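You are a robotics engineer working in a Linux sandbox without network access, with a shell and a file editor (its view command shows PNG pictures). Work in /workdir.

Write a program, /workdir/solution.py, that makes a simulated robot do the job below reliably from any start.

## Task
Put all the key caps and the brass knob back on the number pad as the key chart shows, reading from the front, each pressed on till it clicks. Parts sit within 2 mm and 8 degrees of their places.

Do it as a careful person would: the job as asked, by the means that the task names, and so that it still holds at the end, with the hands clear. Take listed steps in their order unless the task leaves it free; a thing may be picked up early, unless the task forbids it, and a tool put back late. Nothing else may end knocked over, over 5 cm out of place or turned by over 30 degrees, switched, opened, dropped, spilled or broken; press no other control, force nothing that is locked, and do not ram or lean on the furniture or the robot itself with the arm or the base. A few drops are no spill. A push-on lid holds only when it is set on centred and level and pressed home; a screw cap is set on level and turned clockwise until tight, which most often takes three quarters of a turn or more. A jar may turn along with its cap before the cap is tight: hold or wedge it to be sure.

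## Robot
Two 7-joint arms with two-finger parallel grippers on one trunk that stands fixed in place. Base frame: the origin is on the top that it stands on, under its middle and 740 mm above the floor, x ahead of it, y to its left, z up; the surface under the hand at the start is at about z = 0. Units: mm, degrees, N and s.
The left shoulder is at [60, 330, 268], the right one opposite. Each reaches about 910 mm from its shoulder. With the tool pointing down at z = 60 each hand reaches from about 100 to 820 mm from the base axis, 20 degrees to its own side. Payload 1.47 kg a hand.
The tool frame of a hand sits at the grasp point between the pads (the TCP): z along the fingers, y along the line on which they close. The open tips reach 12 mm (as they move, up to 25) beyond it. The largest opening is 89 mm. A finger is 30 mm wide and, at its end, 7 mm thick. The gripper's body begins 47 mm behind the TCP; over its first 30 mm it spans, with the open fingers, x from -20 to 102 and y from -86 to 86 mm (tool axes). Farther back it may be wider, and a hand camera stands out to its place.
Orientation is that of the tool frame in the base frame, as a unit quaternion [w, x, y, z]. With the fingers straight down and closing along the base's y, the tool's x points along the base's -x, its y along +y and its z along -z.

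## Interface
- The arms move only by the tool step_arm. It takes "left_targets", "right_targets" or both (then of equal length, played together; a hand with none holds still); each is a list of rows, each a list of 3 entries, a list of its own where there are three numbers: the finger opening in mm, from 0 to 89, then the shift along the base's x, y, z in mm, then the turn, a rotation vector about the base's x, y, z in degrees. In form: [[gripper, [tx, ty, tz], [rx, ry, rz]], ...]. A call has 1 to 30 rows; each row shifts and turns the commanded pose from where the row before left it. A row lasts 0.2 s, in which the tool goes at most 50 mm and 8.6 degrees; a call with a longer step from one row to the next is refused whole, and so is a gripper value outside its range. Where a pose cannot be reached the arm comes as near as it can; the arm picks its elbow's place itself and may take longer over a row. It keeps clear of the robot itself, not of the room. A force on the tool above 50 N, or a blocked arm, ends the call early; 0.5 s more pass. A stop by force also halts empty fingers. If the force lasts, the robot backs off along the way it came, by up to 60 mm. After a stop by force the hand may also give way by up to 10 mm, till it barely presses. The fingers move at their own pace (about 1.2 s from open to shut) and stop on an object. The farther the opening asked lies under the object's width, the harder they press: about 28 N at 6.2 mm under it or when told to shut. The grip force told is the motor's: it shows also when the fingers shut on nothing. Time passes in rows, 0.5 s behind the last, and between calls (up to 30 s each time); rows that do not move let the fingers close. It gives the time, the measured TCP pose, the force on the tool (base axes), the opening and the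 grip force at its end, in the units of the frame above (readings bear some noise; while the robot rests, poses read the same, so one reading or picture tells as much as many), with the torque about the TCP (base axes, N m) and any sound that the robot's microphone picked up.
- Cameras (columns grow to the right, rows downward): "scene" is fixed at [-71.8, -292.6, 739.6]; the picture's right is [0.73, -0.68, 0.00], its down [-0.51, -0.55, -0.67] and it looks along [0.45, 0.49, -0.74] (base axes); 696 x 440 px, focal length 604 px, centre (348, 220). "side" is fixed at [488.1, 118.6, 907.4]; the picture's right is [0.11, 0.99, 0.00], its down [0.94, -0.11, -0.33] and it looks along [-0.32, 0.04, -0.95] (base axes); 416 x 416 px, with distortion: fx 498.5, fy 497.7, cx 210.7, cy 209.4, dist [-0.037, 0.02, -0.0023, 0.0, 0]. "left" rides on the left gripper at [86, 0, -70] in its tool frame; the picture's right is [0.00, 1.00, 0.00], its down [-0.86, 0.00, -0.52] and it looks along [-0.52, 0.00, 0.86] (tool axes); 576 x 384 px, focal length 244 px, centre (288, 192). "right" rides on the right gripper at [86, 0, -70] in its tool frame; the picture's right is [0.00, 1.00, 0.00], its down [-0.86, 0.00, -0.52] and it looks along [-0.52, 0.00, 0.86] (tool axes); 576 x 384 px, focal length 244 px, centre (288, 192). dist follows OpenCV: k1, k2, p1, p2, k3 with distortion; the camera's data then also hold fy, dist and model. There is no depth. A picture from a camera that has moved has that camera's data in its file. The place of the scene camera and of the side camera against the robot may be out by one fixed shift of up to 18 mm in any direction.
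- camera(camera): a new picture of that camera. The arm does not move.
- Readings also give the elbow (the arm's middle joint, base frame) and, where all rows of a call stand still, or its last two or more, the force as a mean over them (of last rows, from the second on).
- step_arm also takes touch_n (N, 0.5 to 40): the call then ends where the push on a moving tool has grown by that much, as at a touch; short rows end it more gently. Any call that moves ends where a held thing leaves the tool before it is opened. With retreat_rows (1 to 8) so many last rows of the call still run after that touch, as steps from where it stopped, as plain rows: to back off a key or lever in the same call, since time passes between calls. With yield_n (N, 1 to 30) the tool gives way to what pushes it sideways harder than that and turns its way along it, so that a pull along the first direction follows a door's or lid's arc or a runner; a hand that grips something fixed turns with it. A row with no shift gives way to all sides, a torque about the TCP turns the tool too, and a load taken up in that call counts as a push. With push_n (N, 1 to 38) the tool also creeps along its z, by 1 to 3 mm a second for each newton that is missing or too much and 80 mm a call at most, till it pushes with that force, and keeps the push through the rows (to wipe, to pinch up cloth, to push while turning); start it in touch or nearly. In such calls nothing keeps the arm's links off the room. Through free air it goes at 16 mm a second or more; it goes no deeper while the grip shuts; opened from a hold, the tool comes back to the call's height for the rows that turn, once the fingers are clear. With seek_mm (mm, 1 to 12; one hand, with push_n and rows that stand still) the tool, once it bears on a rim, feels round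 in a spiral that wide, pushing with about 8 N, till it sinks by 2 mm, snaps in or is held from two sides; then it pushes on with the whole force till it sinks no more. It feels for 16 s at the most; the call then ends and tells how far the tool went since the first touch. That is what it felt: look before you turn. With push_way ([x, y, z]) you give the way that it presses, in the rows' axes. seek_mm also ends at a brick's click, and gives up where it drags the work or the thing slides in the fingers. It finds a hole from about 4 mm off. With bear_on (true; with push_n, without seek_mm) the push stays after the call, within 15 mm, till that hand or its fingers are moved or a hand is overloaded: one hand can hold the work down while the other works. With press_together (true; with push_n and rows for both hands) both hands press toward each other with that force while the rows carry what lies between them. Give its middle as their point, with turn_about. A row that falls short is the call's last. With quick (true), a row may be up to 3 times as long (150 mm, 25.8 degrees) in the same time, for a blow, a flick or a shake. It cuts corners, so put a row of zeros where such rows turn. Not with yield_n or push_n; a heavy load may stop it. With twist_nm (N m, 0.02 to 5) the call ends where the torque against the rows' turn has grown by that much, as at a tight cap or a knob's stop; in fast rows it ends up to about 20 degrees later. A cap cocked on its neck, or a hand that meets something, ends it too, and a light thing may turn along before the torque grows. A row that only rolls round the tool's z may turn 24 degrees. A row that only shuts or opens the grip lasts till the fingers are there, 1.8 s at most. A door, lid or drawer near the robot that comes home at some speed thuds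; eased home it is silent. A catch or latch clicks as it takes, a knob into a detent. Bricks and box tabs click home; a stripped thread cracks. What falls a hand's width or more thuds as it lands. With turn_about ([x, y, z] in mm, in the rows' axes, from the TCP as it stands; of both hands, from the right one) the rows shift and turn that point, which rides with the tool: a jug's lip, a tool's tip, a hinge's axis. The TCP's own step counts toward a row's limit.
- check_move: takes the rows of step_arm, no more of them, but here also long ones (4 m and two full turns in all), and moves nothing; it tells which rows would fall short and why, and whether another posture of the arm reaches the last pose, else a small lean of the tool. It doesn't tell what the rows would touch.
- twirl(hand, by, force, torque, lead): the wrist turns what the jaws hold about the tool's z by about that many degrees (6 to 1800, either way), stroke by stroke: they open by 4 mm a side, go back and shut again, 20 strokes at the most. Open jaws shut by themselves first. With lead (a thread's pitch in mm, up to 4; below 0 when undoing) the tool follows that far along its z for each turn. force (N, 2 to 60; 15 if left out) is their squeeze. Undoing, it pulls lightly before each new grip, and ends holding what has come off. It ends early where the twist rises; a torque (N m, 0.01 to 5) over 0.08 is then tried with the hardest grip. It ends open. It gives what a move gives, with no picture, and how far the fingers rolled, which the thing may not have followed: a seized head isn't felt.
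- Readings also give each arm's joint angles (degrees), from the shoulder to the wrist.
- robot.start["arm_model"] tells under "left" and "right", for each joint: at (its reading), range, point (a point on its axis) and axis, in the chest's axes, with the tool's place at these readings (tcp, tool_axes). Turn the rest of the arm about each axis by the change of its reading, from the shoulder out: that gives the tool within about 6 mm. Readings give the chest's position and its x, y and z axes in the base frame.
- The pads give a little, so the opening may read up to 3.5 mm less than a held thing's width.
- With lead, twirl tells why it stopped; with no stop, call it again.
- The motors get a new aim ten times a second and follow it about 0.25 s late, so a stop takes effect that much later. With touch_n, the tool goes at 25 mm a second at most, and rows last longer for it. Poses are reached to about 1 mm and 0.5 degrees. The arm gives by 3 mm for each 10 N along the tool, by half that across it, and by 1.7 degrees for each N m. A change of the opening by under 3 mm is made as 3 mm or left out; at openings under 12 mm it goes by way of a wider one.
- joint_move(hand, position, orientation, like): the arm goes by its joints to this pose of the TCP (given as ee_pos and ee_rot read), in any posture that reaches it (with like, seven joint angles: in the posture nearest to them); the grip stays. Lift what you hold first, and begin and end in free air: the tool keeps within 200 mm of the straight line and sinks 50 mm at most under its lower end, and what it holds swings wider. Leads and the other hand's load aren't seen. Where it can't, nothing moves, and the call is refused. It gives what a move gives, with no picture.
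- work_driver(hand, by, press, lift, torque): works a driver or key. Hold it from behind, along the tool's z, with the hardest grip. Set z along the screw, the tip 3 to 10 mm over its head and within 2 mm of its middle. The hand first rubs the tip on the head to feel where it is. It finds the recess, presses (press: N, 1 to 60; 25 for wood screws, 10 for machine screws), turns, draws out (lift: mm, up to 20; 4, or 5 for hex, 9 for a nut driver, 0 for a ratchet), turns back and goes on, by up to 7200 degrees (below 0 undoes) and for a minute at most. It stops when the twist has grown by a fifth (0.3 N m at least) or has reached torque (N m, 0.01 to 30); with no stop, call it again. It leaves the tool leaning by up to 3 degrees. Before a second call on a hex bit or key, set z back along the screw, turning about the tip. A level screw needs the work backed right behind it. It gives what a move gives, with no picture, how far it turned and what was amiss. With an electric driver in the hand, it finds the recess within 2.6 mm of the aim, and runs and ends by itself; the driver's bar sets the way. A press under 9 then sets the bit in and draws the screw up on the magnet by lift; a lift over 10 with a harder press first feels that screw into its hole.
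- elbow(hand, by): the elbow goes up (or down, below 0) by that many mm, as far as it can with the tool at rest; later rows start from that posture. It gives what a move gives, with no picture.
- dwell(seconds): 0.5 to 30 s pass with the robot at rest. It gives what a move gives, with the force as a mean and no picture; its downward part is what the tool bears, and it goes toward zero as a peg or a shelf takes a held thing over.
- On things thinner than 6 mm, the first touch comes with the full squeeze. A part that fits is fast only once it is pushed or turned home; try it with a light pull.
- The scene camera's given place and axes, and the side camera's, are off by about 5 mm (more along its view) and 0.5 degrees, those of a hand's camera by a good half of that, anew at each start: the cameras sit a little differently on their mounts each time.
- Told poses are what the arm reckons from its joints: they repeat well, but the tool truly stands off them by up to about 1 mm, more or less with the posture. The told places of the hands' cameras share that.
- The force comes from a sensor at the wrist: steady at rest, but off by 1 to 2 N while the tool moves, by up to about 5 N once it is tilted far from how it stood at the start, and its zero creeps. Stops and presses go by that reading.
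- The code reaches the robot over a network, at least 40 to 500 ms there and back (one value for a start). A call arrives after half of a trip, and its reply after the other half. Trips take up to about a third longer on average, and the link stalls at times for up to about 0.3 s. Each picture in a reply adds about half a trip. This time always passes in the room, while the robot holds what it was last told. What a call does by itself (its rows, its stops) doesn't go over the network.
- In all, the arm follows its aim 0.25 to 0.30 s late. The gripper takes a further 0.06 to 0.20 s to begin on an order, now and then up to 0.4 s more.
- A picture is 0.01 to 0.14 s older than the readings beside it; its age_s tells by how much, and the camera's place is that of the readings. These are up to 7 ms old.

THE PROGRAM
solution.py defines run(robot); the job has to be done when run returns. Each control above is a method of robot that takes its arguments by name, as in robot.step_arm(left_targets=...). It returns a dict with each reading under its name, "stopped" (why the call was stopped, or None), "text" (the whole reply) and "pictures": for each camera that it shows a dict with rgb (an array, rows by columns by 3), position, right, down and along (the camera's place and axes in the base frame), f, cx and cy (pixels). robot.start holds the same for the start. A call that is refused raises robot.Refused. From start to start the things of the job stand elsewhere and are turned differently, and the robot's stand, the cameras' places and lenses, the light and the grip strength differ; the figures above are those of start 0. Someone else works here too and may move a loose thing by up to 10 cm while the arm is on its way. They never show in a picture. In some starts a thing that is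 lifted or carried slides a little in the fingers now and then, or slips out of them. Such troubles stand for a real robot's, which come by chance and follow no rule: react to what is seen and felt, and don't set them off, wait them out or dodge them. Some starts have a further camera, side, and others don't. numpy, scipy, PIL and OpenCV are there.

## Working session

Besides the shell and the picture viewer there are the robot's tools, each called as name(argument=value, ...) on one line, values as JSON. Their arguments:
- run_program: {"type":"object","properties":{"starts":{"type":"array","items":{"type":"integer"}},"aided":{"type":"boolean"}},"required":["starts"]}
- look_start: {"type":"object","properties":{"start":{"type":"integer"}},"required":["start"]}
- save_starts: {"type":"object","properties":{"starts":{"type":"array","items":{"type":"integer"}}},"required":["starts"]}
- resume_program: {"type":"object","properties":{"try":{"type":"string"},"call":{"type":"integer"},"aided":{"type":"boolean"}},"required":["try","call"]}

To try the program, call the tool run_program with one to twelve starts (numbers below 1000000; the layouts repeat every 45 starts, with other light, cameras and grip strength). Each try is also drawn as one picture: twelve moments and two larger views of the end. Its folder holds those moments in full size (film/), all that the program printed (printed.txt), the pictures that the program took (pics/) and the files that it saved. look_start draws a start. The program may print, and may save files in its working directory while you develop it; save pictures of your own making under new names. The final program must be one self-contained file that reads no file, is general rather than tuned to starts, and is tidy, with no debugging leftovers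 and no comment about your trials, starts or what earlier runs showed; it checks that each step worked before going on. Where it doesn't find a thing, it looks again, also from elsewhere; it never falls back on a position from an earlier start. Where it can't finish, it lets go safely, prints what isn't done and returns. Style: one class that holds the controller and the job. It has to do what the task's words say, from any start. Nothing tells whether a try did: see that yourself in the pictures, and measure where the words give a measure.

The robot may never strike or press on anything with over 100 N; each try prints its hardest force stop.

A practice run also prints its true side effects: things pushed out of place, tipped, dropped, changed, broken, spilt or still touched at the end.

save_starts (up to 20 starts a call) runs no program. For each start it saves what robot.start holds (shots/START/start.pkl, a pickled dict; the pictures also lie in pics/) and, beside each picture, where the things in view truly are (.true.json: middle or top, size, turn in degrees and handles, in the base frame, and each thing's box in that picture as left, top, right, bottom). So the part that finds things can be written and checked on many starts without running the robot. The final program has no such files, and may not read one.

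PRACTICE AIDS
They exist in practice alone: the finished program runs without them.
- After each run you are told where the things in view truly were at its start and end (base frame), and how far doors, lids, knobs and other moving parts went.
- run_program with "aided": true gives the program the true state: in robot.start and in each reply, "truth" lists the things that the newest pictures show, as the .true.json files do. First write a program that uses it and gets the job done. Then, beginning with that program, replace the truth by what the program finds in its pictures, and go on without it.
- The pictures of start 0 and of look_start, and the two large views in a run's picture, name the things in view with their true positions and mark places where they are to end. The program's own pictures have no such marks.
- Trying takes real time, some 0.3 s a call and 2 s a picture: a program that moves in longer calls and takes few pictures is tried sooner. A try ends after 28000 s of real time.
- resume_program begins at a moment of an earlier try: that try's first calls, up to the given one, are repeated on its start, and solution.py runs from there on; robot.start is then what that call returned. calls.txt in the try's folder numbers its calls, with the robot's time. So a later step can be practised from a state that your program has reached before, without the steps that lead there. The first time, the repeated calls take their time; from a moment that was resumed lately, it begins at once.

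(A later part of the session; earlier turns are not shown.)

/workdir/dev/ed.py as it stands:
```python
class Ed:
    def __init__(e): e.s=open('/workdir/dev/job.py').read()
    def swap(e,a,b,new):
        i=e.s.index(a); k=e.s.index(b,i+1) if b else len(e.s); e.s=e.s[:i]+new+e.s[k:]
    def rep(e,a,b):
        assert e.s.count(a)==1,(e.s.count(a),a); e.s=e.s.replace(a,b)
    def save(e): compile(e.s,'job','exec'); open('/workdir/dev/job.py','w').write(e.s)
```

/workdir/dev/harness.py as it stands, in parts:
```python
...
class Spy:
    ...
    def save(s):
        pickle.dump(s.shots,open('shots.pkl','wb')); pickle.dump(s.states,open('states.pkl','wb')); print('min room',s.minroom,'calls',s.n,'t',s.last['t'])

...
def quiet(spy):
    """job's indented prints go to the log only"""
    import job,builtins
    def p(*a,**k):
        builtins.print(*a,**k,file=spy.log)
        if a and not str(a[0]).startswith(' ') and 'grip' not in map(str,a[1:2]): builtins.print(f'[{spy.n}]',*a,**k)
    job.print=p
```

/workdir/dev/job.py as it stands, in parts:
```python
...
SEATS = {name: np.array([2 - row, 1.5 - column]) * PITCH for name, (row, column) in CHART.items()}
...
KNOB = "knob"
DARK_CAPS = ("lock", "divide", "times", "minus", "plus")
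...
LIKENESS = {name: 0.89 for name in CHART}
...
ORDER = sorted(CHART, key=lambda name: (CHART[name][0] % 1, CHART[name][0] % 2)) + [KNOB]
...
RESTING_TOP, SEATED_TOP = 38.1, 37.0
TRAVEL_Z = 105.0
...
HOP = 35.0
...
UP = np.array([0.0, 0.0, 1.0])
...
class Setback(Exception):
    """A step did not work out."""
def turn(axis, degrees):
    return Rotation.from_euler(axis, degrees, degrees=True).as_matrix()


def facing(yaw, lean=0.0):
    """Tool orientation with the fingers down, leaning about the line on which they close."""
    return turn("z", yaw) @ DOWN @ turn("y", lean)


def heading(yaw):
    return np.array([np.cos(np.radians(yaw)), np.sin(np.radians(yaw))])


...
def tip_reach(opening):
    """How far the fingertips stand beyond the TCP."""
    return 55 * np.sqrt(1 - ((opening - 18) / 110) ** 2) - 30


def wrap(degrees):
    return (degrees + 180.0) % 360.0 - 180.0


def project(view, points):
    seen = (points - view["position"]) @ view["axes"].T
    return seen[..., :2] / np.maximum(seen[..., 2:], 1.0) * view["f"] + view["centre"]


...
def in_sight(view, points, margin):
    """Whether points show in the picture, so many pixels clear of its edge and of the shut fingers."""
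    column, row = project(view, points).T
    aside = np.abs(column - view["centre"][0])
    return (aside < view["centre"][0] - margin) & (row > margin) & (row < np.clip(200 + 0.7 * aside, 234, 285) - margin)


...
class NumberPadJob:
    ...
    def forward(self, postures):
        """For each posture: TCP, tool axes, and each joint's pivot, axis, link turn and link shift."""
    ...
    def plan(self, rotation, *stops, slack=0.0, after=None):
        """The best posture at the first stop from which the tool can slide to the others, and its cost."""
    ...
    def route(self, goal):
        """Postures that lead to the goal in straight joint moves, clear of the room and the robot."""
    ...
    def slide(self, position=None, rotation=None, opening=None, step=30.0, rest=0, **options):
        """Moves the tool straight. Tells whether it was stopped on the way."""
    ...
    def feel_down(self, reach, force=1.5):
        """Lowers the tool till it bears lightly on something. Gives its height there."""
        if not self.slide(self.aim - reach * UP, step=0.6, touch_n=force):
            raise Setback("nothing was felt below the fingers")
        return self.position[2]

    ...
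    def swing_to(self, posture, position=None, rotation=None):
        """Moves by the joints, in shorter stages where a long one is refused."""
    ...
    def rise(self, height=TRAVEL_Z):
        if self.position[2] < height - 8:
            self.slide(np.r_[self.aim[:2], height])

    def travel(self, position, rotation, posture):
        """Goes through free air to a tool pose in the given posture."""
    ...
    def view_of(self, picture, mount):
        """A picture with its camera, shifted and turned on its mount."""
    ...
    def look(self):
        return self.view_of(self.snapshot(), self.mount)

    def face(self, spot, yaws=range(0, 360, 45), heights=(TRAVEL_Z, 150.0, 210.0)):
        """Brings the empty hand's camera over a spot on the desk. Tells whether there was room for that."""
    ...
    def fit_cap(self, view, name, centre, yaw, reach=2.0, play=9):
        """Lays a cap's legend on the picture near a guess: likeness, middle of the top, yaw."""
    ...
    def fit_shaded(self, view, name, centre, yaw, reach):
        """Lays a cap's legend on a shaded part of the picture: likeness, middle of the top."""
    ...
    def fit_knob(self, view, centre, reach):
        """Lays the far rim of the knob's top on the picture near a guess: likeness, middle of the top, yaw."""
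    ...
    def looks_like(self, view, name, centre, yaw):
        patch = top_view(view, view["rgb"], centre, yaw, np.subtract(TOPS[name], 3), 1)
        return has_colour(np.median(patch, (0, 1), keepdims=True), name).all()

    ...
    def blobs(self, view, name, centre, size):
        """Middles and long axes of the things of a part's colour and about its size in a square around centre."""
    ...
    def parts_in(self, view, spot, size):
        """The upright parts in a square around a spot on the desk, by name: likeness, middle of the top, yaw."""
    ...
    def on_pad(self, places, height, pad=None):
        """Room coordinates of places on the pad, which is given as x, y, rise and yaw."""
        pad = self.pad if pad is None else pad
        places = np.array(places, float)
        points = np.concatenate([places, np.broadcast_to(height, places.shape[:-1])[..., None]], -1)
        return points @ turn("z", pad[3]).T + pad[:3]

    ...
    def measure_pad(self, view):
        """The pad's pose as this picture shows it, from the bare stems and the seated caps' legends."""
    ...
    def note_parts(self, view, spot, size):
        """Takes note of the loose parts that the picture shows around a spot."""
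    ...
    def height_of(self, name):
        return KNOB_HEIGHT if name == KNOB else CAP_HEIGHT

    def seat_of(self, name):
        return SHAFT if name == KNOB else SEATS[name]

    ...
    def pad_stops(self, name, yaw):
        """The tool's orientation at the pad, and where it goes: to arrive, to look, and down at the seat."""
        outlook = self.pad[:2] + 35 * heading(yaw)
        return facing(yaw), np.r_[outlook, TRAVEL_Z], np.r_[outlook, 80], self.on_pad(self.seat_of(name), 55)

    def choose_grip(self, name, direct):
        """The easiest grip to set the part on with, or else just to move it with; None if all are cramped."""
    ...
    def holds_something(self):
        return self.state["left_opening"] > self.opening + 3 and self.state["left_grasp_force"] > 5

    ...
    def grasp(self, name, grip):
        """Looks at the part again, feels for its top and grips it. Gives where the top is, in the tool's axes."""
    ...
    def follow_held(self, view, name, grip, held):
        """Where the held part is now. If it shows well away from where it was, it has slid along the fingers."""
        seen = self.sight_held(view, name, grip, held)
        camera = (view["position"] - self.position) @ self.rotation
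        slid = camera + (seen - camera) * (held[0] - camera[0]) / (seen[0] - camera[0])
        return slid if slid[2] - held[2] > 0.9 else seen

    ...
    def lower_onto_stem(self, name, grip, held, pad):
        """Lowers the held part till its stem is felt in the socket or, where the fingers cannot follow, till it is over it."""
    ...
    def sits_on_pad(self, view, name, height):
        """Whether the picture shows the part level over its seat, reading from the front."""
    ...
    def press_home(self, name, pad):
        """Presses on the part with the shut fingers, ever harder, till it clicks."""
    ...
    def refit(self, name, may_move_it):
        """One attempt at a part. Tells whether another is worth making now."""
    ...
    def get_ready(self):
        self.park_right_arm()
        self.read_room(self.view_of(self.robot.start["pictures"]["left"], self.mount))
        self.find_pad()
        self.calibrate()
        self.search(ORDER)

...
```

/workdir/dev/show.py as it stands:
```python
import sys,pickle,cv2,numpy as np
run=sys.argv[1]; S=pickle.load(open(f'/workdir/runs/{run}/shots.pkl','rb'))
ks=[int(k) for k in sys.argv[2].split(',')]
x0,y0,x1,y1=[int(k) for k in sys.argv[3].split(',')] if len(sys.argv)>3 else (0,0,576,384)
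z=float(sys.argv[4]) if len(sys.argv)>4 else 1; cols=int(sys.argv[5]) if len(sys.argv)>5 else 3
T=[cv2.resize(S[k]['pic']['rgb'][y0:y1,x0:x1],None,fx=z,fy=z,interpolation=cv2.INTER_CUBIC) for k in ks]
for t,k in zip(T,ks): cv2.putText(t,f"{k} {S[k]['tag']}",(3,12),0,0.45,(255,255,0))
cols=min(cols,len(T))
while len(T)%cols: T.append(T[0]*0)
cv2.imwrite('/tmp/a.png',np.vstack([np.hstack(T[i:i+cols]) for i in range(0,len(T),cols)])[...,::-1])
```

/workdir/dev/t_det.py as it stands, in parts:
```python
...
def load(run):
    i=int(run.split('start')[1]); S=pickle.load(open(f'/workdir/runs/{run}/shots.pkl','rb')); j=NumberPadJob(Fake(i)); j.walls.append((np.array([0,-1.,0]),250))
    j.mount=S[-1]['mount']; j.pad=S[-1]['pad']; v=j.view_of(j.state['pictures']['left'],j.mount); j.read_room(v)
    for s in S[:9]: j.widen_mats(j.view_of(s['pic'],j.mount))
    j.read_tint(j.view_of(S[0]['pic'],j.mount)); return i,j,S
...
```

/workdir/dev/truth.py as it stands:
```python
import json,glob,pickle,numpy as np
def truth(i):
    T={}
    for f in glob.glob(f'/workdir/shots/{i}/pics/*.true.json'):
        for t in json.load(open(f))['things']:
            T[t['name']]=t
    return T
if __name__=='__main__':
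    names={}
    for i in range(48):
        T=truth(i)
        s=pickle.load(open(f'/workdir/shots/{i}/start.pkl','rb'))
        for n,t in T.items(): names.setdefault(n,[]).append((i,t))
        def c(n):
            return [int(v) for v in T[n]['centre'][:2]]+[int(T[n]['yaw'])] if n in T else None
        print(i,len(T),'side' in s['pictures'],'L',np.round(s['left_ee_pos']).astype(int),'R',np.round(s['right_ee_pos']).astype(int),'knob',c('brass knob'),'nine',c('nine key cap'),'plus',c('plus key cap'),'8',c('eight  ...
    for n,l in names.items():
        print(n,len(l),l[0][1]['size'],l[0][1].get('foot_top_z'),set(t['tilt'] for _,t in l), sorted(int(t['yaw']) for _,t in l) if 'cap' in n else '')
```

```bash
cd /workdir/dev; cat > /tmp/e.py <<'E'
import sys; sys.path.insert(0,'/workdir/dev')
from t_det import *
np.set_printoptions(suppress=True,precision=2,linewidth=200)
i,j,S=load('028_start57')
v=j.view_of(S[92]['pic'],j.mount); c=np.array([280,147,16.])
for place,axis in j.blobs(v,'enter',c-6.3*UP,70):
    print(place,axis)
    for side in (-90,90):
        f=j.fit_cap(v,'enter',place+6.3*UP,axis+side,2.8,15); print(f, in_sight(v,f[1],22), project(v,f[1]), j.looks_like(v,'enter',f[1],f[2]))
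print(j.parts_in(v,c[:2],70))
E
python /tmp/e.py; grep -n "enter" ../runs/028_start57/log.txt
```

```text
[279.65 147.12   9.7 ] -87.39844639984891
(np.float32(0.78189147), array([279.69, 147.06,  16.  ]), np.float64(-177.53410752503203)) True [288.52 191.99] True
(np.float32(0.27993748), array([277.  , 144.28,  16.  ]), np.float64(1.9612967184372252)) True [284.5  188.35] True
{}
663:enter grip (90, 0, 0) 0.53
667:533 PICTURE 86 grasp enter
668:enter: it is no longer where it was seen
672:enter grip (270, 0, 0) 1.15
675:539 PICTURE 88 grasp enter
683:546 PICTURE 89 set_on enter
705:567 PICTURE 90 set_on enter
712:571 PICTURE 91 lower_onto_stem enter
714:enter: it has shifted in the fingers
723:enter grip (180, 0, 0) 0.62
726:582 PICTURE 92 grasp enter
727:enter: it is no longer where it was seen
731:enter grip (90, 0, 0) 1.17
734:588 PICTURE 94 grasp enter
742:595 PICTURE 95 set_on enter
750:602 PICTURE 96 set_on enter
757:606 PICTURE 97 lower_onto_stem enter
762:610 PICTURE 98 set_on enter
763:   sits enter 0.9 [-0.3 -0.3] -1.4
```

```bash
cd /workdir/dev; cat > /tmp/e.py <<'E'
import sys,glob,pickle,os
for d in sorted(glob.glob('/workdir/runs/0[12]*')):
    try: S=pickle.load(open(d+'/shots.pkl','rb'))
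    except Exception: continue
    L=[l for l in open(d+'/log.txt') if 'left the tool' in l]
    for l in L: print(os.path.basename(d),l[:110])
    if not L or not S or not S[-1].get('truth'): continue
    last={}
    for s in S:
        for t in s.get('truth') or []: last[t['name']]=t
    for t in last.values():
        if ('cap' in t['name'] or 'knob' in t['name']) and (t.get('tilt',0)>3 or t['centre'][2] not in (10,11,12,30,31,32)): print('    ',t['name'],t['centre'],t['yaw'],t.get('tilt'))
E
python /tmp/e.py; python t_enter.py | tail -9
```

```text
025_start14 294 joint t 467.0 [252.0, 412.6, 105.6] F [0.1, -0.2, 0.0] op 8.5 0.1 q [ 60 -34 -64 153 139 -50 -45] 12 cl [1
025_start5 109 step_ t 194.0 [194.7, 320.9, 105.5] F [0.0, 0.1, -0.3] op 2.3 0.1 q [ 132   33 -146  165 -154  -46 -103]  
025_start5 four: the arm was stopped (stopped in row 3 (left hand): the held thing left the tool; the commanded pose is n
025_start5 128 joint t 229.3 [335.8, 167.7, 105.1] F [0.1, -0.2, -0.1] op 2.1 0.1 q [  94   30  -80  129 -140  -51  -22] 
026_start55 57 joint t 116.8 [333.1, 308.6, 106.9] F [-1.9, 0.6, -2.0] op 8.0 0.1 q [ 130   47 -121  161   46   58 -130] 2
026_start55 155 joint t 297.1 [340.0, 203.4, 105.2] F [0.0, 0.1, 0.1] op 8.0 0.1 q [  92   31  -85  133 -138  -52   65] 1 
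     lock key cap [362.0, 260.0, 6.0] -85.0 180
     six key cap [355.0, 238.0, 9.0] -103.0 93
     enter key cap [301.0, 172.0, 82.0] -93.0 0
026_start57 108 joint t 189.2 [281.6, 382.5, 112.3] F [0.3, -0.3, -0.1] op 7.9 0.1 q [111 -17 -80 155 126 -57 -14] 4 cl [8
     times key cap [319.0, 567.0, 9.0] 5.0 93
     two key cap [314.0, 257.0, 79.0] -87.0 0
028_start5 85 joint t 149.4 [334.5, 243.9, 108.7] F [0.2, -0.1, -0.1] op 7.6 0.1 q [ -87  -26   90  136 -144  -49 -103] 1
 [  0.86   0.02   0.86   0.02 233.39  14.     1.    -0.47  -0.09]
 [  0.86  -0.02   0.86  -0.02 182.98   5.    25.     0.57   0.16]]
[[-0.02 -0.2  -0.02 -0.2 ]
 [ 0.85 -0.14  0.85 -0.14]
 [ 0.9  -0.11  0.9  -0.11]
 [ 0.92 -0.07  0.92 -0.07]
 [ 0.96  0.17  0.96  0.17]
 [ 0.98  0.36  0.98  0.36]]
-0.28994588553905487 -0.28994588553905487
```

```bash
cd /workdir/dev; python show.py 028_start57 0,1,2,3 0,0,576,384 1.4 2; ls ../runs/028_start57 ../runs/028_start57/film
```

```text
../runs/028_start57:
calls.txt
film
film.png
log.txt
pics
printed.txt
shots.pkl
solution.py
start.pkl
states.pkl

../runs/028_start57/film:
00_0s.png
01_35s.png
02_78s.png
03_117s.png
04_170s.png
05_236s.png
06_294s.png
07_404s.png
08_559s.png
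09_692s.png
10_814s.png
11_949s.png
```

View /tmp/a.png

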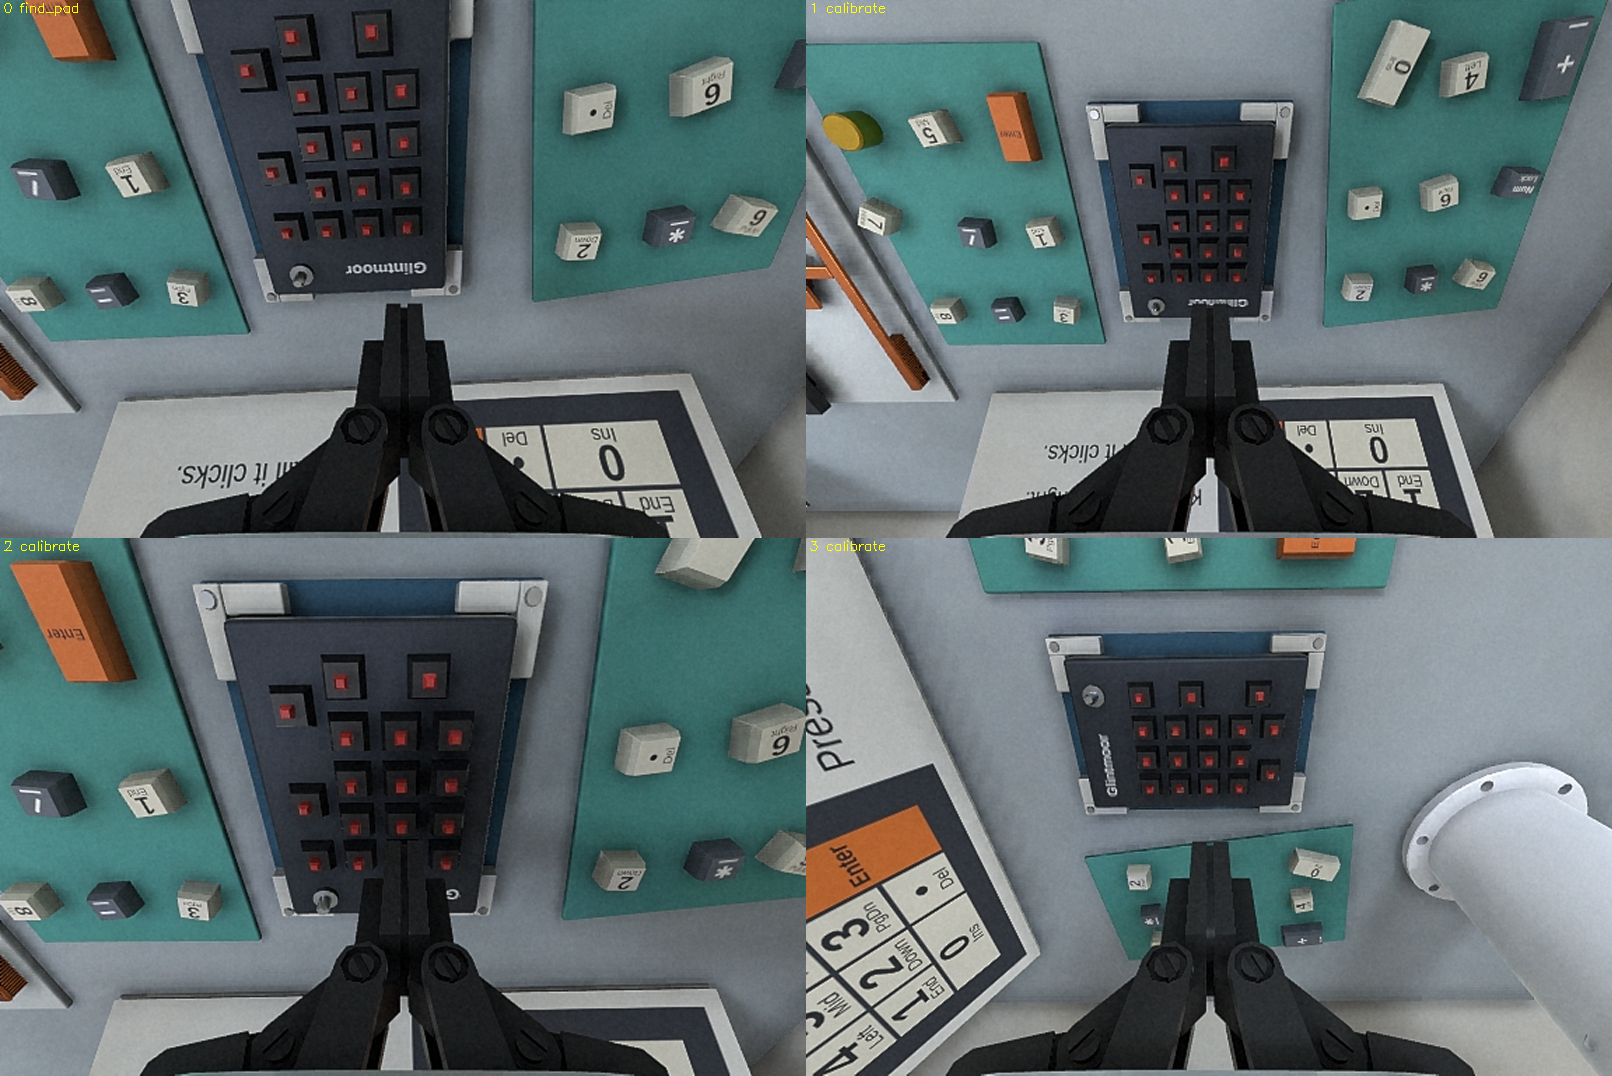

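```bash
cd /workdir/dev; cp job.py job_v3.py; cat > /tmp/e.py <<'E'
import sys; sys.path.insert(0,'/workdir/dev')
from ed import Ed
e=Ed()
e.rep("np.linalg.norm(SEATS[other] - seat) < 31","np.linalg.norm(self.seat_of(other) - seat) < 31")
e.rep('"enter": 0.8, "lock"','"enter": 0.66, "lock"')
e.rep("(0, -10, 10, -20, 20, 30)","(0, -10, 10, -20, 20, 30, 40)")
e.rep('''        self.travel(above, rotation, self.plan(rotation, above, outlook, low)[1])
        self.slide(outlook, opening=0)
        view = self.look()
        self.note_parts(view, expected[:2], 70)
''','''        view = self.look() if grip.lean > 0 and self.face(expected[:2]) else None
        self.travel(above, rotation, self.plan(rotation, above, outlook, low)[1])
        self.slide(outlook, opening=0)
        view = view or self.look()
        self.note_parts(view, expected[:2], 70)
''')
e.swap("    def sits_on_pad","    def press_home",'''    def skew_on_stem(self, name, yaw):
        """Looks at the part that was left on its stem. Gives by how many degrees it is turned from square."""
        self.rise(76)
        expected = self.on_pad(self.seat_of(name), RESTING_TOP)
        self.slide(np.r_[expected[:2] + 25 * heading(yaw), 76], facing(yaw), opening=0, rest=2)
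        view = self.look()
        if name == KNOB:
            score, place, skew = self.fit_knob(view, expected, 5)
        else:
            score, place = self.fit_shaded(view, name, expected, self.pad[3] - 90, 5)
            skew = wrap(self.fit_cap(view, name, place, self.pad[3] - 90, play=12)[2] - self.pad[3] + 90)
            score = max(score, self.fit_shaded(view, name, place, self.pad[3] - 90 + skew, 1)[0])
        print("   sits", name, round(score, 2), np.round((place - expected) @ turn("z", self.pad[3]), 1)[:2], round(skew, 1))
        if score < LIKENESS[name] - 0.12 or np.linalg.norm(place - expected) > 3:
            raise Setback("it did not stay on its stem")
        return skew

''')
e.swap("    def press_home","        for depth in",'''    def press_home(self, name, skew):
        """Turns the part square under the shut fingers and presses on it, ever harder, till it clicks."""
        touch = self.on_pad(self.seat_of(name), RESTING_TOP + tip_reach(0))
        self.slide(np.r_[touch[:2], self.aim[2]])
        self.slide(touch + 2.5 * UP, touch_n=5)
        if abs(skew) > 2.5 and not self.clicks:
            self.feel_down(8)
            self.slide(rotation=turn("z", -skew) @ self.aim_rot, rest=2)
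''')
e.rep('''        self.rise(76)
        self.slide(self.aim + np.r_[25 * heading(grip.seat_yaw), 0], opening=0, rest=2)
        if not self.sits_on_pad(self.look(), name, RESTING_TOP):
            raise Setback("it did not stay on its stem")
        self.press_home(name, pad)
''','''        self.press_home(name, self.skew_on_stem(name, grip.seat_yaw))
''')
e.rep('''        pad = self.measure_pad(view)
        self.pad[[0, 1, 3]] = pad[[0, 1, 3]]
        pad[2] = self.pad[2]
''','''        self.measure_pad(view)
''')
e.rep("self.follow_held(view, name, grip, held), pad)","self.follow_held(view, name, grip, held))")
e.rep("def lower_onto_stem(self, name, grip, held, pad)","def lower_onto_stem(self, name, grip, held)")
e.rep(" + self.height_of(name), pad)"," + self.height_of(name))")
e.rep('''"""The pad's pose as this picture shows it, from''','''"""Takes note of where the pad stands now, from''')
e.rep("        return fit.x\n","        self.pad[[0, 1, 3]] = fit.x[[0, 1, 3]]\n")
e.swap("def yaw_of","def tip_reach","")
e.save()
E
python /tmp/e.py; python lint.py
cat > drv_drop.py <<'E'
import sys,pickle
sys.path.insert(0,'/workdir/dev')
from job import *
from harness import Spy,quiet
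def run(robot):
    spy=Spy(robot); j=spy.job=NumberPadJob(spy); quiet(spy); pickle.dump(robot.start,open('start.pkl','wb'))
    rng=np.random.default_rng(int(abs(robot.start['left_ee_pos'][0])*10+robot.start['pictures']['left']['rgb'].sum()))
    try:
        j.get_ready(); print('found',len(j.loose))
        for name in rng.permutation(ORDER[:11])[:rng.integers(0,5)]:
            try: j.refit(str(name),False)
            except Setback as e: print(e)
        names=[n for n in ORDER if n not in j.seated and n not in('zero','dot') and n in j.loose]
        w=np.array([2.5 if n in DARK_CAPS+('enter',KNOB) else 1 for n in names]); k=0
        for name in rng.choice(names,len(names),False,w/w.sum()):
            name=str(name)
            if k>=5: break
            try:
                grip=name in j.loose and j.choose_grip(name,True)
                if not grip: continue
                j.grasp(name,grip); j.rise()
                rotation,above,outlook,low=j.pad_stops(name,grip.seat_yaw); post=j.plan(rotation,above,outlook,low)[1]
                stages=[j.joints]
                for via in j.route(post):
                    length=np.linalg.norm(np.diff(j.forward(np.linspace(stages[-1],via,20))[0],axis=0),axis=1).sum()
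                    stages.extend(np.linspace(stages[-1],via,2+int(length//HOP))[1:])
                u=rng.uniform(0.25,1)*(len(stages)-1); i=int(u)
                for s in stages[1:i+1]: j.swing_to(s)
                j.swing_to(stages[i]+(u-i)*(stages[i+1]-stages[i]))
                a=rng.uniform(0,360); spin=rng.random()<0.6
                if spin:
                    j.slide(rotation=Rotation.from_rotvec(np.r_[heading(rng.uniform(0,360)),0]*rng.uniform(8,16),degrees=True).as_matrix()@j.aim_rot)
                at=j.position
                j.slide(j.aim+np.r_[heading(a),0]*(24 if spin else 0),opening=j.state['left_opening']+8,step=6,rest=3)
                spy.tag='truth '+name; j.look(); k+=1
                t=[t for t in spy.shots[-1]['truth'] if t['name'].startswith(name) or name==KNOB and 'knob' in t['name']]
                if not t: print('lost',name); continue
                t=t[0]; c=np.array(t['centre'])
                print('DROP',name,'spin',spin,'z',int(at[2]),'moved',int(np.linalg.norm(c[:2]-at[:2])),'pad',((c-j.pad[:3])@turn('z',j.pad[3])).round(),'tilt',t['tilt'])
                spy.tag='fallen '+name; y0=rng.uniform(0,90)
                for yaw in y0+np.array([0,90,180,270]):
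                    try:
                        if j.face(c[:2]+rng.normal(0,8,2),yaws=[yaw,yaw-20,yaw+20],heights=(TRAVEL_Z,150.)): j.look()
                    except Setback as e: print(e)
            except Setback as e:
                print(name,e)
                if j.holds_something(): j.slide(opening=45,rest=2)
            spy.tag=''
    finally: spy.save()
E
python lint.py drv_drop.py; cp drv_drop.py ../solution.py
```

```text
undefined attrs set() unused {'get_ready', 'refit_all'}
undefined set() unused {'SKIRT', 'PITCH', 'NumberPadJob'}
lines 1096 long [658, 667, 748, 757, 909, 924, 931, 955, 1002]
undefined attrs set() unused set()
undefined {'np', 'DARK_CAPS', 'NumberPadJob', 'TRAVEL_Z', 'KNOB', 'ORDER', 'HOP', 'Setback', 'Rotation', 'turn', 'heading'} unused {'run'}
lines 49 long [32, 39]
```

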